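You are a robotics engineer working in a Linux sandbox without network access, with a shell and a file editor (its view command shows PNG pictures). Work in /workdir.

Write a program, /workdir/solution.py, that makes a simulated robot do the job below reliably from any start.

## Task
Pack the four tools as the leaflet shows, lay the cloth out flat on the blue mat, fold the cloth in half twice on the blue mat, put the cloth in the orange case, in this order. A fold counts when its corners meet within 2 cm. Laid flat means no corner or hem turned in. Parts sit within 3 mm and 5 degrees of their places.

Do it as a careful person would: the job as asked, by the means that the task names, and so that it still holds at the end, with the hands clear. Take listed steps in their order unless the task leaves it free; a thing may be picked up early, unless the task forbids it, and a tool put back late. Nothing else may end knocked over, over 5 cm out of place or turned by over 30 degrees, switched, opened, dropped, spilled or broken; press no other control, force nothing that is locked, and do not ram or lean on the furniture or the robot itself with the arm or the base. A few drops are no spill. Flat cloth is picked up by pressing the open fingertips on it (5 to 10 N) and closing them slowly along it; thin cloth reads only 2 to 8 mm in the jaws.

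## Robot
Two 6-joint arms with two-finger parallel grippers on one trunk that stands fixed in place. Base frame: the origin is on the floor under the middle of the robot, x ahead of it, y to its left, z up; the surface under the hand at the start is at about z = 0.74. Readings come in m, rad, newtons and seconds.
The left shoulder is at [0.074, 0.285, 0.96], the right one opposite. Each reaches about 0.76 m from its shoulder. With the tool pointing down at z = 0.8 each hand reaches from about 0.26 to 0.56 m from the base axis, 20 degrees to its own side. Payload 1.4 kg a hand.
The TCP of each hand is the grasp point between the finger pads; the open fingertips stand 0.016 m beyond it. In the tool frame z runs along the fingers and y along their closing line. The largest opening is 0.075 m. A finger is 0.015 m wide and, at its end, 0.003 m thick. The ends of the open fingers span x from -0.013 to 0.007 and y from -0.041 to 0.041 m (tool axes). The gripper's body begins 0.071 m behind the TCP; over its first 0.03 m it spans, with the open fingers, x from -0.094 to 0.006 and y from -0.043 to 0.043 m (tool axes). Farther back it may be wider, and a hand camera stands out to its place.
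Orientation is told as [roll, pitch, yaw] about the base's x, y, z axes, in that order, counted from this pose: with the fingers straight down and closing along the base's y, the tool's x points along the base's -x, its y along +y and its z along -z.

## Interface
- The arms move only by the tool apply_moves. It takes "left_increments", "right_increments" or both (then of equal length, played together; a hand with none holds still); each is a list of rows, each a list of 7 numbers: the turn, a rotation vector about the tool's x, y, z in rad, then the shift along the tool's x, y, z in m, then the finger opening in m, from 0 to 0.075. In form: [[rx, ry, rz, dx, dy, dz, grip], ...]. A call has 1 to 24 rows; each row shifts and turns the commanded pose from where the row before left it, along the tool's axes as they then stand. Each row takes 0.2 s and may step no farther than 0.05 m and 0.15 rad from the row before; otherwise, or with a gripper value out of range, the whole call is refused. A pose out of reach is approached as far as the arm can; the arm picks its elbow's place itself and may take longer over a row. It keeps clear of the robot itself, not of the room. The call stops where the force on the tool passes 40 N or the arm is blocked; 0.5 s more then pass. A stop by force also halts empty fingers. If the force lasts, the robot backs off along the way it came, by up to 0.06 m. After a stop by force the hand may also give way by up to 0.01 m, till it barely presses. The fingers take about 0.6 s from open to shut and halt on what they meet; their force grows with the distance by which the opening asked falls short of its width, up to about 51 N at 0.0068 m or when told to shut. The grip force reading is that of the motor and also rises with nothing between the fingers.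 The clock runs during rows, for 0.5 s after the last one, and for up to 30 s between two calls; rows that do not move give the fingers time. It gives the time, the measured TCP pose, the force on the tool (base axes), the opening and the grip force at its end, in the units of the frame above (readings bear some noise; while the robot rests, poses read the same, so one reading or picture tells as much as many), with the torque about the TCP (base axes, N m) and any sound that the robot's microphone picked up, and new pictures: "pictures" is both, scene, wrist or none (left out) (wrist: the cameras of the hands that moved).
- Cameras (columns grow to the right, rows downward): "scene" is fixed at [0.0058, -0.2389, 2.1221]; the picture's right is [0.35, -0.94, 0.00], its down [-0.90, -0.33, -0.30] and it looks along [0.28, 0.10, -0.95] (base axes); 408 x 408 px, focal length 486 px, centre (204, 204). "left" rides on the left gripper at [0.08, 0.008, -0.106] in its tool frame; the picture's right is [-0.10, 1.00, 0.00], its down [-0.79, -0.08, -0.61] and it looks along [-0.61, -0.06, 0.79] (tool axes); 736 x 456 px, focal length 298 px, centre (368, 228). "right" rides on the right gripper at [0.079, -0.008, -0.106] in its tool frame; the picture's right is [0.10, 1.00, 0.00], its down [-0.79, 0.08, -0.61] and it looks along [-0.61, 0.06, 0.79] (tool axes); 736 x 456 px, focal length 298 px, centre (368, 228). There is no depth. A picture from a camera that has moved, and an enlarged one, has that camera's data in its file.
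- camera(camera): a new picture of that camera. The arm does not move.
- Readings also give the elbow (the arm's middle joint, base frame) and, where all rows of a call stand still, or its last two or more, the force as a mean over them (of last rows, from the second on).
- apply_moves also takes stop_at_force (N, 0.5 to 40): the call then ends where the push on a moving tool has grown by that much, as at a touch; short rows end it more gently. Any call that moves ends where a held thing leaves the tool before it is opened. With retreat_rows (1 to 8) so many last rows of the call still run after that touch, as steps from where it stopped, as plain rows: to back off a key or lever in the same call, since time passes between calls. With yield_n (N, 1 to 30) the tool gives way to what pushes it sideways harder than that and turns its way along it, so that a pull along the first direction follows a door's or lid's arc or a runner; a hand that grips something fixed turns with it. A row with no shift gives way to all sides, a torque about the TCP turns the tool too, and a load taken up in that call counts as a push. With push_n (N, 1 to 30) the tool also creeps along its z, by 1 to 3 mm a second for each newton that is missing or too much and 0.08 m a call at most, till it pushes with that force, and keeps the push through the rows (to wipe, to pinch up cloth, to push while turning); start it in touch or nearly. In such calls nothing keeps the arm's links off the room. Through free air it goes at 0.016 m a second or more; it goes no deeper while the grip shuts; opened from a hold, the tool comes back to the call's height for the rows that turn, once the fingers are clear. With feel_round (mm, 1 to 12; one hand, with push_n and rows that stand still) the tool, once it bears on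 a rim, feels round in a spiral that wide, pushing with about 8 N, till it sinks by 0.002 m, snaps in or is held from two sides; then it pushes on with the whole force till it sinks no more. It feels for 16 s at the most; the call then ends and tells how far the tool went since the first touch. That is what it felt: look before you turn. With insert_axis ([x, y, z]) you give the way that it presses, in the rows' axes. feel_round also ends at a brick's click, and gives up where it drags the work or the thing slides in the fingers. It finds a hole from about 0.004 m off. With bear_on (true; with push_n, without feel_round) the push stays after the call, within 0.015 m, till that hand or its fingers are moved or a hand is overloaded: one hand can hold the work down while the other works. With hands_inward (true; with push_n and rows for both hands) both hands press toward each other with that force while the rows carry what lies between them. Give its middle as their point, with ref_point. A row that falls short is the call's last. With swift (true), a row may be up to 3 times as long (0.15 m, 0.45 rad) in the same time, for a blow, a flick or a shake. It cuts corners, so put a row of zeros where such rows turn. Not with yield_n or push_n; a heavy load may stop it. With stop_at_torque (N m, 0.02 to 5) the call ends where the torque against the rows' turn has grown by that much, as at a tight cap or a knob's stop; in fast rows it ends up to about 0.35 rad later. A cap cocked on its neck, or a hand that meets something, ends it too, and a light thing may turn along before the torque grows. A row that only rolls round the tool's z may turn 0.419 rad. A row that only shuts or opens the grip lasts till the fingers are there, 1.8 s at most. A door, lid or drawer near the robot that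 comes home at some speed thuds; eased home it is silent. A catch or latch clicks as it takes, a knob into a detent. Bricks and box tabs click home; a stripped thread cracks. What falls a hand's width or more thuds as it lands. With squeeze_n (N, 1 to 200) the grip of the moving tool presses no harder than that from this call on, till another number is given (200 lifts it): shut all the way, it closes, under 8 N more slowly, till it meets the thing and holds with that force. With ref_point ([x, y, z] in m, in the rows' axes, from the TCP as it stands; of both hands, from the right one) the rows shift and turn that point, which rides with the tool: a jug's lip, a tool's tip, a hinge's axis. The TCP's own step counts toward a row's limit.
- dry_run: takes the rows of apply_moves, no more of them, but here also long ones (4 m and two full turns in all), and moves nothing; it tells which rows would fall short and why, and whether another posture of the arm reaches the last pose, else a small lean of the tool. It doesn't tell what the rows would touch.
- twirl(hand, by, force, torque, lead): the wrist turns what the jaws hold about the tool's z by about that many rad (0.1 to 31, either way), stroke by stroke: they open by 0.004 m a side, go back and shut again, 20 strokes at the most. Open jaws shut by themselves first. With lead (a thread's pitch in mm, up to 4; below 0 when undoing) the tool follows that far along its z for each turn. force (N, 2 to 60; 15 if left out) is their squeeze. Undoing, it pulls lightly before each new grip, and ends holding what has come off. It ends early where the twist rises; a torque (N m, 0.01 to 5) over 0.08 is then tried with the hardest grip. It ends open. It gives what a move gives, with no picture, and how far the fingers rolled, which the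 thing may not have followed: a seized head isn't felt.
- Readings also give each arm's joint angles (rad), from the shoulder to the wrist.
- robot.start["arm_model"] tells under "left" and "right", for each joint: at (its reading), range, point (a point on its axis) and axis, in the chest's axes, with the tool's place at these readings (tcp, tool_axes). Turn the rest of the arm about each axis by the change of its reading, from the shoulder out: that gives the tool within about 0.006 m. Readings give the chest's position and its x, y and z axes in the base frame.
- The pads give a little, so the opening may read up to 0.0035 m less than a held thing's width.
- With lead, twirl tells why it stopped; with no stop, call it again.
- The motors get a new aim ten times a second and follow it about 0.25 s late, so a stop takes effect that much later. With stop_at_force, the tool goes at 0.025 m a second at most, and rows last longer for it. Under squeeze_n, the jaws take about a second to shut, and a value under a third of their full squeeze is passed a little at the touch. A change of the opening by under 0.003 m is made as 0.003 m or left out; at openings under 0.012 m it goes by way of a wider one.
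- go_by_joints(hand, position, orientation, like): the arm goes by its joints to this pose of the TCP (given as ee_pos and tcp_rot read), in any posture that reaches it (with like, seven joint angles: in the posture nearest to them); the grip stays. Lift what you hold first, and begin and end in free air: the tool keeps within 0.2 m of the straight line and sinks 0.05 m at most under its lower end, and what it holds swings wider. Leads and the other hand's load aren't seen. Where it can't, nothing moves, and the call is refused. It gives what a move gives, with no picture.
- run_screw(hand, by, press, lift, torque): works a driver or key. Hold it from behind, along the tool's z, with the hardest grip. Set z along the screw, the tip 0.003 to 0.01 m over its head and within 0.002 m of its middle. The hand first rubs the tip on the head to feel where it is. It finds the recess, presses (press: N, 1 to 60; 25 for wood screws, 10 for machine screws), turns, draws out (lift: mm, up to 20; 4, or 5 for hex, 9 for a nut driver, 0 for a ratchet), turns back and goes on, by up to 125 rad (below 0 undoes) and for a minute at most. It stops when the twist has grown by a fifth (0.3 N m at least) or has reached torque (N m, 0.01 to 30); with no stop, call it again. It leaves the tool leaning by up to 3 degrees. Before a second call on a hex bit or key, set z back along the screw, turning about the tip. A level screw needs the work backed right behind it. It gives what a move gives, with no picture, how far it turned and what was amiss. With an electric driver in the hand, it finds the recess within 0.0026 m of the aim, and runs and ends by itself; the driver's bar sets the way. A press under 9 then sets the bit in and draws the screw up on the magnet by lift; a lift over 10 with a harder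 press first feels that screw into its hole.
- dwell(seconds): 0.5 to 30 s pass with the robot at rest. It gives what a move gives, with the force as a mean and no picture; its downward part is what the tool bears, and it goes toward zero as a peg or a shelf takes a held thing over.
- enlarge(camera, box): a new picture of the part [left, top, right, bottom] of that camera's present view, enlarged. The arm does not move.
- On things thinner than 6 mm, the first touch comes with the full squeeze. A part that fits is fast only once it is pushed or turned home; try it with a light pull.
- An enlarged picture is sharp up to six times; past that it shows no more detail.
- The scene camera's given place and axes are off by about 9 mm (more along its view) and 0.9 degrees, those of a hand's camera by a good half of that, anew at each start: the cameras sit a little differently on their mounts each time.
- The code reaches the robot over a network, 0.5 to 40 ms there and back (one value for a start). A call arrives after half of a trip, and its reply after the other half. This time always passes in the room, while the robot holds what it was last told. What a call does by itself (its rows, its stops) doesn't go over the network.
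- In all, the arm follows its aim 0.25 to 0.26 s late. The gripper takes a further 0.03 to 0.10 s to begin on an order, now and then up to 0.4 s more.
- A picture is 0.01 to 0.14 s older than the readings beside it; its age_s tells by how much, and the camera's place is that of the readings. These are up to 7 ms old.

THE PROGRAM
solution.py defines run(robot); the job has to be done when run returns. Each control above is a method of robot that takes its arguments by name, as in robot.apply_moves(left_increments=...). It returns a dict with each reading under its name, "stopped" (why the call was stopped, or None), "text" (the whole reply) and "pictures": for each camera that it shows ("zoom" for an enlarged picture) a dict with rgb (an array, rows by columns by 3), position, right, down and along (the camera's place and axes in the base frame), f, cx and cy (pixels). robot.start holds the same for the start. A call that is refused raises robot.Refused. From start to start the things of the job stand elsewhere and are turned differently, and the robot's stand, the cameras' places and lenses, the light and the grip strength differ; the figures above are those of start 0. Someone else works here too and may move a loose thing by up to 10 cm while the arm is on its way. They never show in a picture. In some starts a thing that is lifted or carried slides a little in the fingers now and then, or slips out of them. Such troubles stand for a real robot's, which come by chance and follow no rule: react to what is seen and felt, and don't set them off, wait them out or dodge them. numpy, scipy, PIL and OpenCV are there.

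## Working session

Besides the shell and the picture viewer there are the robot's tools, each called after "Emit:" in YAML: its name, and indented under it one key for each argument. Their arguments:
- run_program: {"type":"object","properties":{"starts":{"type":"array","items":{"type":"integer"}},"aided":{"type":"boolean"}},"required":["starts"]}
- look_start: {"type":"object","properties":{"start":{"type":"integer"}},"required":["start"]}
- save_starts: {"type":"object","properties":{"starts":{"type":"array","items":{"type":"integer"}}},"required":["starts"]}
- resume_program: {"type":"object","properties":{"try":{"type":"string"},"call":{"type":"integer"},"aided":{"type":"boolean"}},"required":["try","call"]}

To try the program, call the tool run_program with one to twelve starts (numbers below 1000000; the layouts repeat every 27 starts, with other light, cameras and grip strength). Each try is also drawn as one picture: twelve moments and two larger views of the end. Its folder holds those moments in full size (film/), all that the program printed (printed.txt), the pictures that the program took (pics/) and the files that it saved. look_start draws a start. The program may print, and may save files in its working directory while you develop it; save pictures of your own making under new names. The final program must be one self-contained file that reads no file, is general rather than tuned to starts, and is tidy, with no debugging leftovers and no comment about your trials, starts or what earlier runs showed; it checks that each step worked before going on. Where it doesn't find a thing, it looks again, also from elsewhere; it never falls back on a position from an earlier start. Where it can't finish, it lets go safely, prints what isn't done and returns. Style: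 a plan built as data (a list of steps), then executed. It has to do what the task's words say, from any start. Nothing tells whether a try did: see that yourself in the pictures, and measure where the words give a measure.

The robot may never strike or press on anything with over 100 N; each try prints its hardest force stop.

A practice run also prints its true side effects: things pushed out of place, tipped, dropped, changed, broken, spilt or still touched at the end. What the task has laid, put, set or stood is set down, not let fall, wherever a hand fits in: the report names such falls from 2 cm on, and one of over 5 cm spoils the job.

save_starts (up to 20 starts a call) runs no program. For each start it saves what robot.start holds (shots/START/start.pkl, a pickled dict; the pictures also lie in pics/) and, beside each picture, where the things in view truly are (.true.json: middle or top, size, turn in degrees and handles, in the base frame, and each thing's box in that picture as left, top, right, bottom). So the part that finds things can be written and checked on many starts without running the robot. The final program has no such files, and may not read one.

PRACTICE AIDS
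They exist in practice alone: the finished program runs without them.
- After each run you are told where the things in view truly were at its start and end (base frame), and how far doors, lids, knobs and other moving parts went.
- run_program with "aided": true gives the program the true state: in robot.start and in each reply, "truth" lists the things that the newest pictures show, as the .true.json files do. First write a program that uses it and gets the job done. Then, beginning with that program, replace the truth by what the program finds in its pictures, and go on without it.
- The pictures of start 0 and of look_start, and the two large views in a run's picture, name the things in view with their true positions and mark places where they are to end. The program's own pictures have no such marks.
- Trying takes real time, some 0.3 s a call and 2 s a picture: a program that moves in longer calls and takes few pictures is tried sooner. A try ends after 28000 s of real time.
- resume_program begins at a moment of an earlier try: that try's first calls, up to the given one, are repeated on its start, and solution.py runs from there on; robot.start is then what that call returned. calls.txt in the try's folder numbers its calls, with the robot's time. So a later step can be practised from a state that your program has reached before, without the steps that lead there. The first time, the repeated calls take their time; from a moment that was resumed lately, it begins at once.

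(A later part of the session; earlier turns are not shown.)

```bash
cd /workdir/dev; cat src/30* src/40*
```

```text
# ------------------------------------------------------------- calibration

OFFSET, SAG, BASE_SHIFT, BASE_TURN, MOUNT_SHIFT, MOUNT_TURN = (
    slice(0, 6), slice(6, 12), slice(12, 15), slice(15, 18), slice(18, 21), slice(21, 24))
MODEL_MEAN = np.r_[np.zeros(6), np.radians([0, 0.05, 0.1, 0.22, 0.3, 0]), 0, 0, 0, 0, -0.017, 0, np.zeros(6)]
MODEL_SPREAD = np.r_[np.radians([1, 1, 1, 2.5, 2.5, 3]), np.radians([0.01, 0.05, 0.15, 0.2, 0.4, 0.05]),
                     0.025, 0.025, 0.008, 0.006, 0.006, 0.04, [0.006] * 3, [0.008] * 3]
VIEW_SPREAD = np.diag(np.r_[[0.0006] * 3, [0.002] * 3] ** 2)
STIFFNESS = np.array([80, 80, 80, 12, 12, 12.0])
PLAY_BY_TRAVEL = np.radians([-0.12, 0, 0, 0, -0.04, -0.05])
PLAY_BY_WEIGHT = np.radians([0, 0, 0, 0.12, 0.09, 0.1])


class Arm:
    """One arm: its readings, its command, and a model of where its hand and camera truly are."""

    def __init__(self, hand, start):
        self.hand = hand
        self.model = MODEL_MEAN.copy()
        self.spread = np.diag(MODEL_SPREAD ** 2)
        self.sightings = []
        self.tip_sights = None
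        self.travel = np.zeros(6)
        self.q = None
        self.read(start)
        self.command = self.reading
        self.grip = min(self.opening, OPEN)
        camera = View(start["pictures"][hand])
        self.gain = camera.gain
        p, R = self.reading
        self.mount = R.T @ (camera.p - p), R.T @ camera.R

    def read(self, reply):
        hand = self.hand
        self.reading = (np.array(reply[hand + "_ee_pos"], float),
                        Rotation.from_euler("xyz", reply[hand + "_tcp_rot"]).as_matrix() @ DOWN)
        q = inverse(hand, *self.reading)
        if joint_room(q) < -0.05:
            q = np.delete(reply[hand + "_joint angles"], 2)
        if self.q is not None:
            self.travel = np.clip(self.travel + (q - self.q) / 0.003, -1, 1)
        self.q = q
        self.opening = reply[hand + "_opening"]
        self.force = np.array(reply.get(hand + "_mean force", reply[hand + "_contact_force"]), float)

    def slack(self, q, travel):
        torque = gravity_torque(self.hand, q)
        return (self.model[OFFSET] + self.model[SAG] * torque + PLAY_BY_TRAVEL * travel
                + PLAY_BY_WEIGHT * np.tanh(torque / 0.05))

    def true_pose(self, q, travel=0):
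        p, R, points, axes = forward(self.hand, q + self.slack(q, travel))
        turn, base = exp_rot(self.model[BASE_TURN]), shoulder(self.hand)
        shift = base + self.model[BASE_SHIFT] - turn @ base
        return turn @ p + shift, turn @ R, points @ turn.T + shift, axes @ turn.T

    @property
    def pose(self):
        return self.true_pose(self.q, self.travel)[:2]

    def joints_for(self, p, R):
        """The joint readings at which the hand truly has this pose, or None."""
        turn, base = exp_rot(self.model[BASE_TURN]), shoulder(self.hand)
        q = inverse(self.hand, base + turn.T @ (p - base - self.model[BASE_SHIFT]), turn.T @ R)
        return None if q is None else q - self.slack(q - self.model[OFFSET], 0)

    def pressing(self, p, R, newtons):
        """The pose to aim at so that the soft arm, held up at (p, R), presses down with its fingertips."""
        q = self.joints_for(p, R)
        _, _, points, axes = self.true_pose(q)
        torque = np.cross(axes, p + TIP * R[:, 2] - points) @ (-newtons * UP)
        return self.true_pose(q + torque / STIFFNESS)[:2]

    def leaned(self, tip, R, slack=0.04):
        """The reachable pose with the fingertips at a point that leans and rolls least from the axes R."""
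        side = at(left_of(unit((tip - shoulder(self.hand))[:2])), 0.0)
        roll_limit = JOINT_HIGH[5] - slack - 0.02
        for lean in np.arange(0, 1.6, 0.03):
            axes = exp_rot(-lean * side) @ R
            for _ in range(4):
                q = self.joints_for(tip - TIP * axes[:, 2], axes)
                if joint_room(q) > slack:
                    return tip - TIP * axes[:, 2], axes
                if q is None or abs(q[5]) < roll_limit:
                    break
                axes = axes @ rot_z(SIDE[self.hand] * (q[5] - np.sign(q[5]) * roll_limit))
        raise Trouble("a place is out of the %s arm's reach" % self.hand)

    @property
    def holds_cloth(self):
        return self.grip == 0 and self.opening > 0.0006

    @property
    def tip(self):
        p, R = self.pose
        return p + TIP * R[:, 2]

    def balls(self, q=None):
        return link_balls(*self.true_pose(self.q if q is None else q)[:3])

    def solids(self, with_camera):
        p, R = self.pose
        return [s @ R.T + p for s in finger_solids(self.opening) + HAND_BODY + HAND_CAMERA * with_camera]

    def lens(self):
        """The camera's place and axes in the tool frame."""
        return self.mount[0] + self.model[MOUNT_SHIFT], exp_rot(self.model[MOUNT_TURN]) @ self.mount[1]

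    def camera(self, q, travel):
        """The camera's true pose and the slopes of that pose by the model's values."""
        p, R, points, axes = self.true_pose(q, travel)
        lens_p, lens_R = self.lens()
        eye = p + R @ lens_p
        slopes = np.zeros((6, len(self.model)))
        slopes[:, OFFSET] = np.hstack([np.cross(axes, eye - points), axes]).T
        slopes[:, SAG] = slopes[:, OFFSET] * gravity_torque(self.hand, q)
        slopes[:3, BASE_SHIFT] = np.eye(3)
        slopes[:, BASE_TURN] = np.hstack([np.cross(np.eye(3), eye - points[0]), np.eye(3)]).T
        slopes[:3, MOUNT_SHIFT] = slopes[3:, MOUNT_TURN] = R
        return eye, R @ lens_R, slopes

    def learn(self, view, evidence):
        """Take in a view that was registered on the mat."""
        information, gradient = evidence
        soften = np.linalg.inv(np.eye(6) + information @ VIEW_SPREAD)
        self.sightings.append((self.q, self.travel, view.p, view.R, soften @ information, soften @ gradient))
        self.refit()

    def refit(self):
        for _ in range(3):
            normal = np.diag(MODEL_SPREAD ** -2.0)
            pull = normal @ (self.model - MODEL_MEAN)
            for q, travel, seen_p, seen_R, information, gradient in self.sightings:
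                p, R, slopes = self.camera(q, travel)
                gap = np.r_[p - seen_p, log_rot(R @ seen_R.T)]
                normal += slopes.T @ information @ slopes
                pull += slopes.T @ (information @ gap + gradient)
            self.spread = np.linalg.inv(normal)
            self.model = self.model - self.spread @ pull


# ------------------------------------------------------------------ motion

class Rig:
    """Moves and looks in true coordinates."""

    def __init__(self, robot):
        self.robot = robot
        self.arms = {hand: Arm(hand, robot.start) for hand in SIDE}
        self.mat = None
        self.blocks = {"platform": Block((0, 0, 0), (0.155, 0.47), 0.865, 0.79),
                       "trunk": Block((0, 0, 0), (0.11, 0.17), 1.05, 0.79)}
        self.reply = robot.start
        DBG.start(self)  #dbg

    def send(self, rows, **options):
        """Play rows for one or both hands; tell whether all of them ran."""
        count = len(next(iter(rows.values())))
        for first in range(0, count, 24):
            chunk = {hand + "_increments": rows[hand][first:first + 24] for hand in rows}
            self.reply = self.robot.apply_moves(pictures="none", **chunk, **options)
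            for arm in self.arms.values():
                arm.read(self.reply)
            if self.reply["stopped"] or any("out of reach" in key for key in self.reply):
                return False
        return True

    def follow(self, tracks, rest=0, **options):
        """Follow lists of (reading position, reading axes, opening), one list a hand."""
        rows = {}
        for hand, track in tracks.items():
            arm = self.arms[hand]
            rows[hand] = []
            for p, R, grip in track + track[-1:] * rest:
                last_p, last_R = arm.command
                rows[hand].append([*map(float, log_rot(last_R.T @ R)), *map(float, last_R.T @ (p - last_p)),
                                   float(np.clip(grip, 0, OPEN))])
                arm.command, arm.grip = (p, R), grip
        complete = self.send(rows, **options)
        if not complete:
            for hand in tracks:
                self.arms[hand].command = self.arms[hand].reading
        return complete

    def curve(self, hand, p, R, by_joints):
        """The way from the present command to a true pose, as a function on [0, 1]."""
        arm = self.arms[hand]
        start_p, start_R = arm.command
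        if p is None:
            return lambda u: (start_p, start_R)
        q = arm.joints_for(np.asarray(p, float), R)
        if joint_room(q) < 0:
            raise Trouble("a pose is out of the %s arm's reach" % hand)
        end_p, end_R = forward(hand, q)[:2]
        turn = log_rot(start_R.T @ end_R)

        def straight(u):
            return start_p + u * (end_p - start_p), start_R @ exp_rot(u * turn)

        if not by_joints and all(joint_room(inverse(hand, *straight(u))) > 0 for u in np.linspace(0.1, 0.9, 9)):
            return straight
        start_q = inverse(hand, start_p, start_R)
        start_q = arm.q if start_q is None else start_q
        return lambda u: forward(hand, start_q + u * (q - start_q))[:2]

    def move(self, goals, step=0.04, turn=0.14, rows=1, by_joints=False, **options):
        """Take hands to true poses; goals maps a hand to (position, axes, opening), None keeping a value."""
        curves = {hand: self.curve(hand, p, R, by_joints) for hand, (p, R, _) in goals.items()}
        for curve in curves.values():
            poses = [curve(u) for u in np.linspace(0, 1, 11)]
            for (p, R), (next_p, next_R) in zip(poses, poses[1:]):
                rows = max(rows, 10 * norm(next_p - p) / step, 10 * norm(log_rot(R.T @ next_R)) / turn)
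        shares = np.linspace(0, 1, int(np.ceil(rows)) + 1)[1:]
        tracks = {}
        for hand, (_, _, grip) in goals.items():
            before = self.arms[hand].grip
            grip = before if grip is None else grip
            tracks[hand] = [(*curves[hand](u), before + u * (grip - before)) for u in shares]
        return self.follow(tracks, **options)

    def go(self, hand, p=None, R=None, grip=None, **options):
        return self.move({hand: (p, R, grip)}, **options)

    def trace(self, stops, step=0.035, **options):
        """Take hands through a list of stops, each like the goals of move, without halting between them."""
        tracks = {hand: [] for hand in stops[0]}
        last = {hand: (*self.arms[hand].command, self.arms[hand].grip) for hand in tracks}
        for stop in stops:
            ways, rows = {}, 1
            for hand, (p, R, grip) in stop.items():
                before = last[hand]
                last[hand] = (*forward(hand, self.arms[hand].joints_for(p, R))[:2], before[2] if grip is None else grip)
                shift, turn = last[hand][0] - before[0], log_rot(before[1].T @ last[hand][1])
                ways[hand] = before, shift, turn, last[hand][2] - before[2]
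                rows = max(rows, int(np.ceil(max(norm(shift) / step, norm(turn) / 0.14))))
            for hand, ((p, R, grip), shift, turn, widening) in ways.items():
                tracks[hand] += [(p + u * shift, R @ exp_rot(u * turn), grip + u * widening)
                                 for u in np.linspace(0, 1, rows + 1)[1:]]
        return self.follow(tracks, **options)

    def settle(self, hand, p, R, within=0.0008, tries=4):
        """Correct the command till the hand truly rests at a pose."""
        arm = self.arms[hand]
        for _ in range(tries):
            now_p, now_R = arm.pose
            turn = log_rot(R @ now_R.T)
            DBG.log("settle", hand, np.round((p - now_p) * 1000, 1), np.round(np.degrees(turn), 1))  #dbg
            if norm(p - now_p) < within and norm(turn) < 0.015:
                break
            command_p, command_R = arm.command
            share = min(0.9, 0.03 / (norm(p - now_p) + 1e-9), 0.1 / (norm(turn) + 1e-9))
            self.follow({hand: [(command_p + share * (p - now_p), exp_rot(share * turn) @ command_R, arm.grip)]})

    def look(self, hand, window=None, learn=True):
        """A picture from a hand's camera, placed by the arm's model and, where it shows, by the mat."""
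        arm = self.arms[hand]
        if window is None:
            picture = self.robot.camera(camera=hand)["pictures"][hand]
        else:
            picture = self.robot.enlarge(camera=hand, box=[int(round(b)) for b in window])["pictures"]["zoom"]
        view = View(picture, arm.gain)
        view.p, view.R, slopes = arm.camera(arm.q, arm.travel)
        other = self.arms[OTHER[hand]]
        links = [centre + box(*[(-radius, radius)] * 3) * 0.8 for centre, radius in zip(*other.balls())]
        solids = arm.solids(False) + other.solids(True) + links[len(HAND_BALLS):] + [PLATFORM]
        view.blocked = grown(view.shadow(solids), view.f / 45)
        if learn and window is None and self.mat is not None:
            before = view.p, view.R  #dbg
            evidence = register(view, self.mat, slopes @ arm.spread @ slopes.T + 2 * VIEW_SPREAD)
            DBG.log("register", hand, evidence is not None, np.round((view.p - before[0]) * 1000, 1), np.round(np.degrees(log_rot(view.R @ before[1].T)), 2))  #dbg
            if evidence:
                arm.learn(view, evidence)
        DBG.view(hand, view, picture)  #dbg
        return view

    def room(self, hand, q, opening, skip=(), other_q=None):
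        """The least gap between an arm in a posture and the things around it, the table apart."""
        p, R, joints, _ = self.arms[hand].true_pose(q)
        centres, radii = link_balls(p, R, joints)
        own_hand, links = slice(len(HAND_BALLS)), slice(len(HAND_BALLS) + 3, None)
        points = np.vstack([hand_points(int(round(opening * 1000))) @ R.T + p, centres[links]])
        margins = np.r_[np.zeros(len(points) - len(radii[links])), radii[links]]
        gaps = [(block.distance(points) - margins).min() for name, block in self.blocks.items() if name not in skip]
        own = np.vstack([np.linspace(joints[0] - 0.09 * UP, joints[0], 3), np.linspace(joints[1], joints[2], 6)])
        gaps.append((norm(centres[own_hand, None] - own) - radii[own_hand, None]).min() - 0.04)
        if OTHER[hand] not in skip:
            others, other_radii = self.arms[OTHER[hand]].balls(other_q)
            gaps.append((norm(centres[:, None] - others) - radii[:, None] - other_radii).min())
        return min(gaps)

    def fits(self, hand, p, R, opening=None, gap=0.01, slack=0.06, **options):
        """The joint readings for a true pose if it is well within reach and clear of things, else None."""
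        arm = self.arms[hand]
        q = arm.joints_for(np.asarray(p, float), R)
        if joint_room(q) < slack or self.room(hand, q, arm.grip if opening is None else opening, **options) < gap:
            return None
        return q

    def viewpoint(self, hand, points, distances, upright=1.0, away_from=(), lowest=0.84, count=4000):
        """A tool pose from which the hand's camera sees points well, from other directions than the given eyes."""
        arm = self.arms[hand]
        points = np.asarray(points, float)
        middle = points.mean(0)
        lens_p, lens_R = arm.lens()
        draw = np.random.default_rng(len(away_from)).uniform
        heading = bearing(middle - shoulder(hand)) + draw(-1.0, 1.0, count)
        angles = np.c_[heading, -draw(-0.5, 1.2, count), draw(-1.3, 1.3, count) * draw(0, 1, count)]
        axes = Rotation.from_euler("ZYZ", angles).as_matrix() @ DOWN
        camera = View({"rgb": np.zeros((456, 736, 3)), "f": 297.6, "cx": 368, "cy": 228, "position": lens_p,
                       **dict(zip(("right", "down", "along"), lens_R.T))}, 1.0)
        camera.blocked = grown(camera.shadow(finger_solids(arm.grip) + HAND_BODY), 12)
        spot = lens_p + unit(camera.sight(draw((200, 30), (536, 260), (count, 2))) @ lens_R.T) * draw(
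            *distances, (count, 1))
        tcp = middle - np.einsum("nij,nj->ni", axes, spot)
        eyes = tcp + axes @ lens_p
        pixels = camera.pixels(np.einsum("nji,nmj->nmi", axes, points - tcp[:, None]))
        seen = camera.free(pixels) & ((pixels > 12) & (pixels < camera.size - 12)).all(-1)
        rays = unit(points - eyes[:, None])
        ledge = (PLATFORM[-1, 2] - eyes[:, None, 2]) / np.minimum(rays[..., 2], -1e-3)
        seen &= (eyes[:, None, 0] + ledge * rays[..., 0] > PLATFORM[-1, 0] + 0.01) | (points[:, 2] > PLATFORM[-1, 2])
        for centre, radius in zip(*self.arms[OTHER[hand]].balls()):
            depth = np.einsum("nmi,ni->nm", rays, centre - eyes)
            seen &= (norm(centre - eyes)[:, None] ** 2 - depth ** 2 > radius ** 2) | (depth < 0)
        score = (4 * seen.mean(1) + 2 * upright * -rays[..., 2].mean(1) - 0.5 * norm(eyes - middle) / distances[1]
                 - 0.3 * norm(tcp - arm.pose[0]) - 0.1 * np.abs(angles[:, 2]))
        for eye in away_from:
            score += 2 * np.minimum(norm(unit(eyes - middle) - unit(eye - middle)), 0.5)
        for i in np.argsort(-score):
            if tcp[i, 2] > lowest and self.fits(hand, tcp[i], axes[i], gap=0.03) is not None:
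                DBG.log("viewpoint", hand, np.round(tcp[i], 2), np.round(angles[i], 2), seen[i].mean())  #dbg
                return tcp[i], axes[i]
        raise Trouble("no place to look from")

    def travel(self, hand, p, R, grip=None, gap=0.015, **options):
        """Take a hand through free air to a true pose, by a way that keeps clear of things."""
        arm = self.arms[hand]
        start, goal = inverse(hand, *arm.command), arm.joints_for(np.asarray(p, float), R)
        if joint_room(goal) < 0:
            raise Trouble("a pose is out of the %s arm's reach" % hand)
        start = arm.q if start is None else start
        opening = max(arm.grip, grip or 0)

        def free(q):
            return min(self.room(hand, q, opening), arm.true_pose(q)[0][2] - TABLE_Z - 0.02)

        def way(stops):
            postures = np.vstack([np.linspace(a, b, 2 + int(np.abs(b - a).max() / 0.07))[1:]
                                  for a, b in zip(stops, stops[1:])])
            return postures, min(map(free, postures))

        def raised(q, by):
            tcp, axes = arm.true_pose(q)[:2]
            for back in np.linspace(0, 0.8, 9):
                side = at(left_of(unit((tcp - shoulder(hand))[:2])), 0.0)
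                high = arm.joints_for(tcp + by * UP, exp_rot(-back * side) @ axes)
                if joint_room(high) > 0:
                    return high
            return q + [0, -4 * by, 0, 0, 0, 0] if q[1] - 4 * by > JOINT_LOW[1] else q

        need = min(gap, free(start) - 0.003, free(goal) - 0.003)
        best = way([start, goal])
        for by in (0.04, 0.08, 0.13, 0.2):
            up, over = raised(start, by), raised(goal, by)
            for stops in ([start, up, goal], [start, over, goal], [start, up, over, goal]):
                if best[1] < need:
                    best = max(best, way(stops), key=lambda found: found[1])
        DBG.log("travel", hand, len(best[0]), round(best[1], 3), round(need, 3))  #dbg
        if best[1] < min(need, 0):
            raise Trouble("no clear way for the %s arm" % hand)
        fine = np.vstack([np.linspace(a, b, 5)[1:] for a, b in zip(np.vstack([start, best[0]]), best[0])])
        poses = [forward(hand, q)[:2] for q in fine]
        track, last = [], arm.command
        for pose, following in zip(poses, poses[1:] + [None]):
            if not following or norm(following[0] - last[0]) > 0.045 or norm(log_rot(last[1].T @ following[1])) > 0.145:
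                track.append((*pose, arm.grip if grip is None else grip))
                last = pose
        return self.follow({hand: track}, **options)

    def gather(self, goals, **options):
        """Take hands through free air to true poses, together if their direct ways are clear."""
        starts = {hand: inverse(hand, *self.arms[hand].command) for hand in goals}
        ends = {hand: self.arms[hand].joints_for(p, R) for hand, (p, R, _) in goals.items()}
        if len(goals) == 2 and all(q is not None for q in [*starts.values(), *ends.values()]):
            gaps = []
            for u in np.linspace(0, 1, 13):
                q = {hand: starts[hand] + u * (ends[hand] - starts[hand]) for hand in goals}
                gaps.append(min(min(self.room(hand, q[hand], OPEN / 2, other_q=q[OTHER[hand]]),
                                    self.arms[hand].true_pose(q[hand])[0][2] - TABLE_Z - 0.03) for hand in goals))
            if min(gaps) > min(0.015, gaps[0] - 0.003, gaps[-1] - 0.003):
                return self.move(goals, by_joints=True, **options)
        order = sorted(goals, key=lambda hand: -self.room(hand, ends[hand], OPEN / 2))
        if len(goals) == 2 and self.room(order[0], ends[order[0]], OPEN / 2) < 0.005:
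            self.park(order[1])
        for hand in order:
            self.travel(hand, *goals[hand], **options)

    def park(self, hand):
        self.travel(hand, np.array([0.3, 0.42 * SIDE[hand], 1.0]), aim(0.3 * SIDE[hand], 0.3))

    def survey(self, hand, points, distances, **options):
        self.travel(hand, *self.viewpoint(hand, points, distances, **options), rest=1)
        return self.look(hand)
```

```bash
cd /workdir/dev; cat src/60* src/70*
```

```text
# ------------------------------------------------------- the cloth's outline

CLOTH = 0.300


class Corner:
    """A convex point of the cloth's outline; its flaw is below one if it looks like a free corner."""

    def __init__(self, sheet, index):
        self.index, self.point = index, sheet.rim[index]
        self.stretches = [sheet.stretch(index, way) for way in (1, -1)]
        self.lengths = [norm(stretch[-1] - stretch[0]) for stretch in self.stretches]
        self.inward = unit(sum(unit(sheet.walk(index, way, 0.03)[-1] - self.point) for way in (1, -1)))
        fits = [self.fitted([sheet.walk(index, way, reach)[3:] for way in (1, -1)]) for reach in (0.045, 0.08)]
        self.flaw, self.angle, self.apex = min(fits, key=lambda fit: fit[0])

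    def fitted(self, arms):
        ways = np.array([unit(arm[len(arm) // 2:].mean(0) - arm[:len(arm) // 2].mean(0)) for arm in arms])
        angle = np.arccos(np.clip(ways[0] @ ways[1], -1, 1))
        gaps = [normal @ (arm.mean(0) - self.point) for normal, arm in zip(left_of(ways), arms)]
        apex = self.point + np.linalg.lstsq(left_of(ways), gaps, rcond=0.1)[0]
        bluntness = (self.point - apex) @ self.inward
        flaws = (angle - np.pi / 2) / 0.4, max(bluntness - 0.003, 0) / 0.008, max(0.06 - min(self.lengths), 0) / 0.03
        return np.linalg.norm(flaws), angle, apex


class Sheet:
    """The patch of the table that the cloth covers in all of some views; its rim runs anticlockwise."""

    CELL, RIM_STEP = 0.0015, 0.002
    ORIGIN, CELLS = np.array([0.15, -0.62]), (920, 420)

    def __init__(self, views, level=MAT_Z + 0.002):
        rows, columns = np.indices(self.CELLS)
        grid = at(self.ORIGIN + self.CELL * np.dstack([columns, rows]), level)
        cloth, self.bare = np.zeros(self.CELLS, bool), np.zeros(self.CELLS, bool)
        for view in views:
            pixels = view.pixels(grid)
            inside = ((pixels > 1) & (pixels < view.size - 2)).all(-1)
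            pixels = pixels[inside]
            free, yellow = view.free(pixels), is_cloth(view.rgb)
            cloth[inside] |= free & (view.sample(yellow, pixels) > 0.5)
            self.bare[inside] |= free & (view.sample(~yellow & ~is_yellowish(view.rgb), pixels) > 0.5)
        found = patches(grown(grown(cloth & ~self.bare, -1), 1), 0.002 / self.CELL ** 2)
        if not found:
            raise Trouble("the cloth is not in view")
        self.views, self.mask = views, ndimage.binary_fill_holes(found[0])
        self.area = self.mask.sum() * self.CELL ** 2
        inside, outside = (cv2.distanceTransform(m.astype(np.uint8), cv2.DIST_L2, 5) for m in (self.mask, ~self.mask))
        self.depths = (inside - outside) * self.CELL
        self.hidden = self.spots(grown(self.mask, 3) & grown(~cloth & ~self.bare & ~self.mask, -1))
        rim = ndimage.gaussian_filter1d(outline(self.mask)[0][::-1] * self.CELL + self.ORIGIN, 1.2, 0, mode="wrap")
        run = np.r_[0, np.cumsum(norm(np.diff(rim, axis=0)))]
        self.rim = np.array([np.interp(np.arange(0, run[-1], self.RIM_STEP), run, x) for x in rim.T]).T
        self.middle = self.spots(self.mask).mean(0)
        DBG.dump("sheet", dict(rim=self.rim, views=[getattr(v, "n", 0) for v in views], hidden=self.hidden))  #dbg

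    def spots(self, mask):
        return self.ORIGIN + self.CELL * np.argwhere(mask)[:, ::-1]

    def depth(self, points):
        """How far points lie inside the rim."""
        cells = (np.asarray(points) - self.ORIGIN) / self.CELL
        return ndimage.map_coordinates(self.depths, [cells[..., 1], cells[..., 0]], order=1, mode="nearest")

    def walk(self, index, way, length):
        return self.rim[(index + way * np.arange(int(length / self.RIM_STEP))) % len(self.rim)]

    def stretch(self, index, way):
        """The rim from a point on, for as long as it runs straight."""
        points = self.walk(index, way, 1.25 * CLOTH)
        offsets = points - points[0]
        chords = unit(offsets)
        strays = np.abs(np.tril(left_of(chords) @ offsets.T)).max(1)
        bent = np.flatnonzero(strays > 0.008 + 0.03 * norm(offsets))
        if not len(bent):
            return points
        last = np.abs(offsets[:bent[0]] @ left_of(chords[bent[0]])).argmax()
        return points[:max(last, bent[0] - 20, 2) + 1]

    def corners(self):
        back, ahead = (unit(np.roll(self.rim, k, 0) - self.rim) for k in (9, -9))
        turn = np.arctan2((left_of(-back) * ahead).sum(1), (-back * ahead).sum(1))
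        peaks = (turn == ndimage.maximum_filter1d(turn, 21, mode="wrap")) & (turn > 0.6)
        return [Corner(self, index) for index in np.flatnonzero(peaks)]

    def footing(self, tips, sideways, reach=0.03):
        """The least shift that puts fingertips, lying along sideways, wholly on the cloth."""
        ends = np.vstack([tips + 0.007 * sideways, tips - 0.007 * sideways])
        shifts = box(*[np.arange(-reach, reach + 1e-6, 0.002)] * 2, (0,))[:, :2]
        depth = self.depth(ends + shifts[:, None]).min(1)
        return shifts[(norm(shifts) + 6 * np.maximum(0.006 - depth, 0)).argmin()]

    def frame(self):
        """The corners of the least rectangle around the rim, anticlockwise from the near right one."""
        points = cv2.boxPoints(cv2.minAreaRect((self.rim * 1000).astype(np.float32))) / 1000.0
        offsets = points - points.mean(0)
        return points[np.argsort(np.arctan2(offsets[:, 1], offsets[:, 0]))]

    def differs(self, view, near, radius=0.06):
        """Whether a new view shows the cloth elsewhere around a spot."""
        points = near + box(*[np.linspace(-radius, radius, 25)] * 2, (0,))[:, :2]
        depth, pixels = self.depth(points), view.pixels(at(points, MAT_Z))
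        inside = view.free(pixels) & (depth > 0.006)
        return (inside & (view.sample(is_cloth(view.rgb), pixels) < 0.5)).sum() > max(5, 0.2 * inside.sum())


# ------------------------------------------------------- handling the cloth

HEM, INSET = 0.008, 0.014
PINCH_TRIES = ((0.040, 8.5), (0.048, 10.0), (0.058, 10.0))


class Pinch:
    """A place to take the cloth, closing along a line give or take play.

    From a side, the outer finger stands just inside spot and does all the closing; else spot is their middle.
    """

    def __init__(self, hand, spot, closing, wide_side, from_side=False, play=0.6):
        self.hand, self.spot, self.closing, self.wide_side = hand, spot, closing, wide_side
        self.from_side, self.play = from_side, play

    def poses(self, rig, sheet, width, **options):
        """Poses with both open fingertips on the cloth, and the postures for them, the best first."""
        choices = [(abs(turn) + 0.7 * abs(tilt) - 0.2 * along(heading + turn) @ self.wide_side, heading + turn, tilt)
                   for heading in bearing(self.closing) + np.array([-np.pi, np.pi]) / 2
                   for turn in np.linspace(-1, 1, 9) * self.play for tilt in np.arange(-7, 8) * 0.08]
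        middle = self.spot + self.from_side * self.closing * (width / 2 + HEM)
        for _, heading, tilt in sorted(choices):
            R = aim(heading, tilt)
            if joint_room(rig.arms[self.hand].joints_for(at(middle, MAT_Z) - TIP * R[:, 2], R)) < 0:
                continue
            tips = middle + np.outer([-0.5, 0.5], R[:2, 1]) * (width + 0.003)
            tip = at(middle + sheet.footing(tips, along(heading), 0.024 if self.from_side else 0.01),
                     MAT_Z + 0.0075 * abs(np.sin(tilt)))
            postures = [rig.fits(self.hand, p - TIP * R[:, 2], R, width, gap=0.006, slack=0.04, **options)
                        for p in (tip, tip + 0.04 * UP, tip + self.draw(R, width))]
            if all(q is not None for q in postures):
                yield tip - TIP * R[:, 2], R, postures[0]

    def draw(self, R, width):
        """The hand's shift while it closes, which leaves the inner finger and the cloth under it at rest."""
        return self.from_side * np.sign(R[:2, 1] @ self.closing) * R[:, 1] * width / 2


def plan_pinches(rig, sheet, pinches):
    """Poses for one pinch, or for two at once, by hand; None if there are none."""
    width = PINCH_TRIES[0][0]
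    first = pinches[0]
    for p, R, q in itertools.islice(first.poses(rig, sheet, width, skip=tuple(x.hand for x in pinches[1:])), 0, 40, 13):
        if len(pinches) == 1:
            return {first.hand: (p, R)}
        for other_p, other_R, _ in pinches[1].poses(rig, sheet, width, other_q=q):
            return {first.hand: (p, R), pinches[1].hand: (other_p, other_R)}
    return None


def take_cloth(rig, sheet, pinches, poses=None, least=0.0006):
    """Pinch the cloth and lift it a little. Gives, by hand, the spot of the cloth that the fingertips hold."""
    poses = poses or plan_pinches(rig, sheet, pinches)
    if poses is None:
        raise Trouble("the cloth lies where the hands cannot pinch it")
    pinches, held = {pinch.hand: pinch for pinch in pinches}, {}
    for attempt, (width, force) in enumerate(PINCH_TRIES):
        if attempt:
            found = {hand: next(pinches[hand].poses(rig, sheet, width), None) for hand in poses}
            if not all(found.values()):
                break
            poses = {hand: pose[:2] for hand, pose in found.items()}
        rig.gather({hand: (p + 0.04 * UP, R, width) for hand, (p, R) in poses.items()})
        for hand, (p, R) in poses.items():
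            if sheet.differs(rig.look(hand, learn=False), p[:2]):
                raise Trouble("the cloth has been moved")
        ends = {hand: (p + pinches[hand].draw(R, width), R) for hand, (p, R) in poses.items()}
        rig.trace([{hand: (p + 0.004 * UP, R, None) for hand, (p, R) in poses.items()},
                   {hand: (*rig.arms[hand].pressing(p, R, force), None) for hand, (p, R) in poses.items()}],
                  step=0.014, rest=1)
        DBG.log("pressed", {h: np.round((rig.arms[h].pose[0] - poses[h][0]) * 1000).tolist() for h in poses})  #dbg
        shut = {hand: (*rig.arms[hand].pressing(p, R, force), 0.0) for hand, (p, R) in ends.items()}
        for _ in range(3):
            if rig.move(shut, rows=7, rest=3):
                break
        DBG.log("shut", {h: (rig.arms[h].opening, np.round((rig.arms[h].pose[0] - ends[h][0]) * 1000).tolist()) for h in poses})  #dbg
        tips = {hand: rig.arms[hand].tip[:2] for hand in poses}
        for _ in range(2):
            if rig.move({hand: (p + 0.025 * UP, R, 0.0) for hand, (p, R) in ends.items()}, step=0.02, rest=1):
                break
        DBG.log("PINCH", attempt, {h: (rig.arms[h].opening, pinches[h].from_side, round(np.degrees(bearing(-R[:2, 0]))), round(np.degrees(np.arccos(-R[2, 2]))), np.round(p[:2], 3).tolist()) for h, (p, R) in poses.items()})  #dbg
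        for hand in poses: rig.look(hand, learn=False)  #dbg
        held.update({hand: tips[hand] for hand in poses if rig.arms[hand].opening > least})
        poses = {hand: pose for hand, pose in poses.items() if hand not in held}
        if not poses:
            return held
    raise Trouble("the cloth could not be pinched")


def carry_cloth(rig, stops, step=0.035, **options):
    """Take the cloth through stops, each giving a hand its fingertips' place and the axes it should keep near."""
    goals = [{hand: (*rig.arms[hand].leaned(np.asarray(tip), R), None) for hand, (tip, R) in stop.items()}
             for stop in stops]
    for goal in goals:
        postures = {hand: rig.arms[hand].joints_for(p, R) for hand, (p, R, _) in goal.items()}
        gap = min(rig.room(hand, q, 0.0, other_q=postures.get(OTHER[hand])) for hand, q in postures.items())
        if gap < 0.003: DBG.log("tight", round(gap, 3), {h: np.round(g[0], 3).tolist() for h, g in goal.items()})  #dbg
        if gap < -0.012:
            raise Trouble("no room to carry the cloth")
    for _ in range(3):
        done = rig.trace(goals, step, **options)
        if not all(rig.arms[hand].holds_cloth for hand in stops[0]):
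            raise Trouble("the cloth slipped out of the fingers")
        if done:
            return
        gaps = [sum(norm(p - rig.arms[hand].pose[0]) for hand, (p, _, _) in goal.items()) for goal in goals]
        goals = goals[min(int(np.argmin(gaps)) + 1, len(goals) - 1):]
    raise Trouble("the arms were stopped while they carried the cloth")


def topple_ridge(rig, hands, outward):
    """Open so that the inner finger stays and then brushes the pinched ridge over."""
    stops = []
    for shift, rise in ((0.02, 0.0), (0.045, 0.006), (0.05, 0.06)):
        stops.append({hand: (*rig.arms[hand].leaned(rig.arms[hand].tip + at(shift * outward, rise),
                                                    rig.arms[hand].pose[1]), 0.04) for hand in hands})
    rig.move(stops[0], rows=4, rest=1)
    rig.trace(stops[1:], step=0.018)
    DBG.cloth("released")  #dbg


def spread_corners(rig, way, width=0.052, force=7.0):
    """Press the pinched corners down and open, so that the outer fingers draw them out flat."""
    stops = [{}, {}, {}]
    for hand, arm in rig.arms.items():
        outward = np.array([0.12 * way, SIDE[hand], 0.0])
        tip = at(arm.tip, MAT_Z)
        tilt = next((t for t in np.arange(0, 0.6, 0.04) if min(joint_room(arm.joints_for(
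            tip + shift - TIP * aim(0, t)[:, 2], aim(0, t))) for shift in (0, outward * width / 2)) > 0.04), 0.6)
        R = aim(0, tilt)
        p = tip - TIP * R[:, 2] + 0.0075 * np.sin(tilt) * UP
        stops[0][hand] = (*arm.pressing(p, R, force), 0.0)
        stops[1][hand] = (*arm.pressing(p + outward * width / 2, R, force), width)
        stops[2][hand] = (*arm.leaned(tip + outward * width / 2 + 0.06 * UP, R), width)
    rig.move(stops[0], step=0.012, rest=1)
    for hand in SIDE: rig.look(hand, learn=False)  #dbg
    rig.move(stops[1], rows=8, rest=2)
    for hand in SIDE: rig.look(hand, learn=False)  #dbg
    rig.move(stops[2], step=0.025)
    DBG.cloth("released")  #dbg


def put_cloth_down(rig):
    """Lower whatever the hands still hold of the cloth onto the mat and let go."""
    for hand, arm in rig.arms.items():
        if arm.holds_cloth:
            near_mat = np.clip(arm.tip[:2], rig.mat[:2] - [0.08, 0.12], rig.mat[:2] + [0.12, 0.2])
            stops = np.linspace(arm.tip, at(near_mat if arm.tip[2] > 0.82 else arm.tip, MAT_Z + 0.02), 5)[1:]
            if not rig.arms[OTHER[hand]].holds_cloth and arm.tip[2] > 0.82:
                rig.park(OTHER[hand])
            rig.trace([{hand: (*arm.leaned(tip, aim(bearing(-arm.pose[1][:2, 0]))), None)} for tip in stops])
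            rig.go(hand, grip=0.03, rest=1)
            rig.go(hand, *arm.leaned(arm.tip + 0.07 * UP, arm.pose[1]))


def complete_sheet(rig, views, hands):
    """The cloth's outline, with more views of whatever part of it is hidden."""
    sheet = Sheet(views)
    for _ in range(2):
        if len(sheet.hidden) < 12:
            break
        spots = at(sheet.hidden[::len(sheet.hidden) // 12], MAT_Z)
        hand = min(hands, key=lambda h: norm(spots.mean(0) - shoulder(h)))
        sheet = Sheet(sheet.views + [rig.survey(hand, spots, (0.25, 0.45), upright=2)])
    return sheet


def watch_mat(rig):
    """The cloth's outline as both hands see it from above the mat's near side."""
    middle = 0.8 * rig.mat[1]
    rig.gather({hand: (*arm.leaned(np.array([0.31, middle + 0.115 * SIDE[hand], 1.0]), aim()), 0.0)
                for hand, arm in rig.arms.items()}, rest=1)
    views = [rig.look(hand) for hand in SIDE]
    try:
        return complete_sheet(rig, views, SIDE)
    except Trouble:
        return find_cloth(rig)


def find_cloth(rig):
    """Look for the cloth beside the mat and on it."""
    rig.park("right")
    for shift in ([0.0, 0.33], [0.0, 0.05], [0.1, 0.45], [-0.05, 0.55]):
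        view = rig.survey("left", patch_of_table(rig.mat[:2] + shift, 0.15, 0.17), (0.3, 0.5), upright=2)
        try:
            rough = Sheet([view])
        except Trouble:
            continue
        spots = at(rough.rim[::len(rough.rim) // 20], MAT_Z)
        return complete_sheet(rig, [view, rig.survey("left", spots, (0.3, 0.5), upright=2, away_from=[view.p])], ["left"])
    raise Trouble("the cloth is nowhere to be seen")


def patch_of_table(middle, half_x, half_y):
    spots = at(middle, MAT_Z) + box(np.linspace(-half_x, half_x, 5), np.linspace(-half_y, half_y, 5), (0,))
    return spots[spots[:, 0] > 0.19]


def cloth_site(rig):
    """Where the open cloth's middle should be: on the mat, and in reach of both hands."""
    play = MAT_HALF - CLOTH / 2 - 0.014
    return np.clip([0.41, max(0.0, rig.mat[1] + 0.02 - max(rig.mat[1], 0) / 2)], rig.mat[:2] - play, rig.mat[:2] + play)


def hang_and_lay(rig, span, depth, end, way):
    """Stretch the cloth between the hands, let it hang free, and draw it along x till the hands are at end."""
    tips = {hand: arm.tip for hand, arm in rig.arms.items()}
    middle, line = (tips["left"] + tips["right"]) / 2, (tips["left"] - tips["right"])[:2]
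    turn = wrap(np.pi / 2 - bearing(line))
    axes = {hand: arm.pose[1] for hand, arm in rig.arms.items()}
    headings = {hand: bearing(-R[:2, 0]) for hand, R in axes.items()}
    start = np.clip(end[0] - way * (depth + 0.035), 0.235, rig.mat[0] + 0.21)
    top = MAT_Z + depth + 0.06

    def stop(point, share):
        across = along(bearing(line) + share * turn) * (norm(line) + share * (span - norm(line))) / 2
        return {hand: (point + SIDE[hand] * at(across, 0.0), aim(headings[hand] + share * turn)) for hand in SIDE}

    hung = np.array([start, end[1], top])
    rising = [stop(at(middle + (hung - middle) * u ** 2, middle[2] + (top - middle[2]) * np.sin(u * np.pi / 2)),
                   min(1.0, 1.3 * u)) for u in np.linspace(0.1, 1, 8)]
    carry_cloth(rig, rising, rest=3)
    DBG.cloth("hung")  #dbg
    falling = [stop(np.array([start + (end[0] - start) * (0.55 * np.sin(a) + 0.45 * a / (np.pi / 2)), end[1],
                              MAT_Z + 0.008 + (depth + 0.02) * np.cos(a)]), 1.0)
               for a in np.array([0.1, 0.3, 0.5, 0.7, 0.85, 0.95, 1.0]) * np.pi / 2]
    carry_cloth(rig, falling, step=0.03)
    DBG.cloth("laid")  #dbg


def draw_out(rig, sheet, tried):
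    """Hang the cloth from a tip and draw it out: a corner trails. Take the edge there too and lay the cloth spread."""
    rig.park("right")
    tips = sorted(sheet.corners(), key=lambda c: min(c.flaw, 0.9 + 0.5 * c.angle) - 8 * norm(c.point - sheet.middle)
                  + sum(norm(c.point - spot) < 0.03 for spot in tried))
    for tip in tips:
        pinch = Pinch("left", tip.point + 0.02 * tip.inward, left_of(tip.inward), -tip.inward, play=1.4)
        poses = plan_pinches(rig, sheet, [pinch])
        if poses:
            break
    else:
        raise Trouble("no tip of the cloth is in reach")
    tried.append(tip.point)
    take_cloth(rig, sheet, [pinch], poses)
    left = rig.arms["left"]
    x, y = max(rig.mat[0] - 0.04, 0.36), max(rig.mat[1] - 0.1, -0.05)
    heading = wrap(bearing(-left.pose[1][:2, 0]))
    stops = [((left.tip[0], left.tip[1], 0.86), heading), (((left.tip[0] + x) / 2, left.tip[1], 1.02), heading / 2),
             ((x, (left.tip[1] + y) / 2, 1.15), 0.0), ((x, y, 1.19), -0.3), ((x, y - 0.06, 1.18), -0.3)]
    carry_cloth(rig, [{"left": (tip, aim(heading))} for tip, heading in stops], rest=2)
    stops = [((x, y + 0.05, 1.12), 0.0), ((x, y + 0.2, 1.01), 0.5), ((x, y + 0.32, 0.87), 1.1), ((x, y + 0.41, 0.77), 1.5)]
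    carry_cloth(rig, [{"left": (tip, aim(heading))} for tip, heading in stops])
    DBG.cloth("drawn")  #dbg

    patch = patch_of_table([x, y + 0.08], 0.09, 0.12)
    view = rig.survey("right", patch, (0.25, 0.45), upright=2)
    sheet = Sheet([view, rig.survey("right", patch, (0.25, 0.45), upright=2, away_from=[view.p])])
    tail = Corner(sheet, int(norm(sheet.rim - left.tip[:2]).argmax()))
    edge = max(tail.stretches, key=len)
    spot = edge[np.clip(len(edge) - 8, 20, 38)] if len(edge) > 20 else tail.point
    inward = unit(unit(left.tip[:2] - spot) + left_of(unit(edge[-1] - edge[0])) * (1 if edge is tail.stretches[0] else -1))
    spot = take_cloth(rig, sheet, [Pinch("right", spot + 0.02 * inward, left_of(inward), -inward, play=1.4)])["right"]
    site = cloth_site(rig)
    span = min(norm(left.tip - at(spot, MAT_Z)), 0.38)
    DBG.log("span", span)  #dbg
    hang_and_lay(rig, span, 0.25, np.array([0.315, rig.mat[1] + 0.04]), -1)
    topple_ridge(rig, SIDE, np.array([-1.0, 0.0]))
    return np.array([1.0, 0.0])


def hem_pinches(ends, at_corners):
    """The ways to share out the ends of an edge, which has the cloth on its left, between the hands."""
    ahead = unit(ends[1] - ends[0])
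    spots = [end + INSET * left_of(ahead) + way * ahead * (0.0 if at_corner else 0.01)
             for end, at_corner, way in zip(ends, at_corners, (1, -1))]
    shares = [(("right", "left"), -1), (("left", "right"), 1)][::1 if ahead[1] > 0 else -1]
    return [sorted((Pinch(hand, spot, way * ahead, facing * left_of(ahead), from_side=True)
                    for hand, spot, way in zip(hands, spots, (1, -1))), key=lambda pinch: -pinch.spot[0])
            for hands, facing in shares[:1 if abs(ahead[1]) > 0.6 else 2]]


def free_edges(sheet, trailing):
    """Straight stretches from free corners, likeliest to be a whole edge first: (ends, which are corners)."""
    corners = sheet.corners()
    hindmost = (sheet.rim @ trailing).max()
    edges = []
    for corner in (c for c in corners if c.flaw < 1.8):
        for way, stretch, length in zip((1, -1), corner.stretches, corner.lengths):
            other = min(corners, key=lambda c: norm(c.point - stretch[-1]))
            whole = norm(other.point - stretch[-1]) < 0.03 and other.flaw < 1.5 and length > 0.25
            end = other.point if whole else stretch[min(len(stretch), int(CLOTH / sheet.RIM_STEP)) - 1]
            behind = [hindmost - point @ trailing for point in (corner.point, end)]
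            worth = min(length, CLOTH) + 0.03 * whole - 0.03 * corner.flaw - 0.7 * behind[0] - 0.15 * behind[1]
            if 0.14 < length < 1.12 * CLOTH:
                edges.append((worth, [corner.point, end][::way], [True, whole][::way]))
    return [edge[1:] for edge in sorted(edges, key=lambda edge: -edge[0]) if edge[0] > 0.03]


def lay_by_edge(rig, sheet, trailing):
    """Lift the cloth by both ends of an edge and lay it on its site. Gives the side that trailed, or None."""
    for ends, at_corners in free_edges(sheet, trailing)[:5]:
        for pinches in hem_pinches(ends, at_corners):
            poses = plan_pinches(rig, sheet, pinches)
            if poses is None:
                continue
            DBG.log("edge", np.round(ends, 3).tolist(), at_corners)  #dbg
            held = take_cloth(rig, sheet, pinches, poses)
            line, inward = held["left"] - held["right"], left_of(unit(ends[1] - ends[0]))
            way = np.sign(left_of(line) @ inward)
            hem = np.mean([(spot - ends[0]) @ inward for spot in held.values()])
            span = norm(line) + 0.004 + all(at_corners) * np.clip(CLOTH - norm(ends[1] - ends[0]), 0, 0.02)
            hang_and_lay(rig, span, CLOTH - hem, cloth_site(rig) + [way * (CLOTH / 2 - hem), 0], way)
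            spread_corners(rig, way)
            return np.array([-way, 0.0])
    return None


def lies_flat(rig, sheet):
    """Whether the outline is the whole square, on the mat and turned like it."""
    frame = sheet.frame()
    sides = np.roll(frame, -1, 0) - frame
    gaps = [norm(sheet.rim - corner).min() for corner in frame]
    spill = (np.abs(place((0, 0, -rig.mat[2]), sheet.rim - rig.mat[:2])) - MAT_HALF).max()
    DBG.log("flat?", np.round(norm(sides), 3), np.round(gaps, 3), round(sheet.area / CLOTH ** 2, 3), round(spill, 3), round(bearing(sides[0]), 2))  #dbg
    return (norm(sides).min() > 0.96 * CLOTH and max(gaps) < 0.018 and sheet.area > 0.93 * CLOTH ** 2
            and spill < 0.003 and abs(wrap(bearing(sides[0]), np.pi / 2)) < 0.2)


def flatten(rig, sheet=None, trailing=None):
    tried = []
    sheet = sheet or find_cloth(rig)
    for _ in range(10):
        if lies_flat(rig, sheet):
            return sheet
        try:
            trailing = None if trailing is None else lay_by_edge(rig, sheet, trailing)
            if trailing is None:
                trailing = draw_out(rig, sheet, tried)
        except Trouble as trouble:
            DBG.log("TROUBLE", trouble)  #dbg
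            put_cloth_down(rig)
        sheet = watch_mat(rig)
        DBG.checkpoint(sheet_views=[v.n for v in sheet.views], trailing=trailing)  #dbg
    raise Trouble("the cloth does not lie flat")


def lift_and_lay(rig, held, depth, ends, way, floor=MAT_Z + 0.008):
    """Lift the cloth by a ridge till it hangs free, and draw it out along way till the hands are at ends."""
    axes = {hand: aim(bearing(-rig.arms[hand].pose[1][:2, 0])) for hand in held}
    starts = {hand: ends[hand] - way * (depth + 0.03) for hand in held}
    top = MAT_Z + depth + 0.035
    carry_cloth(rig, [{hand: (at(held[hand] + u * (starts[hand] - held[hand]), z), axes[hand]) for hand in held}
                      for u, z in ((0, MAT_Z + depth / 2), (0, top), (1, top))], step=0.025, rest=3)
    DBG.cloth("hung")  #dbg
    for hand in SIDE: rig.look(hand, learn=False)  #dbg
    carry_cloth(rig, [{hand: (at(starts[hand] + (ends[hand] - starts[hand]) * (0.55 * np.sin(a) + 0.9 * a / np.pi),
                                 floor + (depth + 0.01) * np.cos(a)), axes[hand]) for hand in held}
                      for a in np.array([0.1, 0.3, 0.5, 0.7, 0.85, 1.0]) * np.pi / 2], step=0.02)
    DBG.cloth("laid")  #dbg
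    topple_ridge(rig, held, way)


def fold_once(rig, sheet):
    frame = sheet.frame()
    middles = {"right": frame[:2].mean(0), "left": frame[2:].mean(0)}
    across = unit(middles["left"] - middles["right"])
    pinches = [Pinch(hand, middles[hand] - SIDE[hand] * (INSET + 0.004) * across, left_of(across),
                     -SIDE[hand] * across, play=0.15) for hand in SIDE]
    held = take_cloth(rig, sheet, pinches)
    span, site = norm(held["left"] - held["right"]) + 0.004, cloth_site(rig)
    ends = {hand: np.array([0.47, site[1] + SIDE[hand] * span / 2]) for hand in SIDE}
    lift_and_lay(rig, held, CLOTH / 2 - 0.015, ends, np.array([1.0, 0.0]))
    return watch_mat(rig)


def fold_again(rig, sheet):
    frame = sheet.frame()
    across = unit(frame[2:].mean(0) - frame[:2].mean(0))
    rig.park("left")
    held = take_cloth(rig, sheet, [Pinch("right", frame.mean(0), across, -left_of(across), play=0.1)])
    lift_and_lay(rig, held, CLOTH / 2 - 0.015, {"right": np.array([0.41, rig.mat[1] - 0.09])}, np.array([0.0, -1.0]),
                 MAT_Z + 0.012)
    return watch_mat(rig)
```

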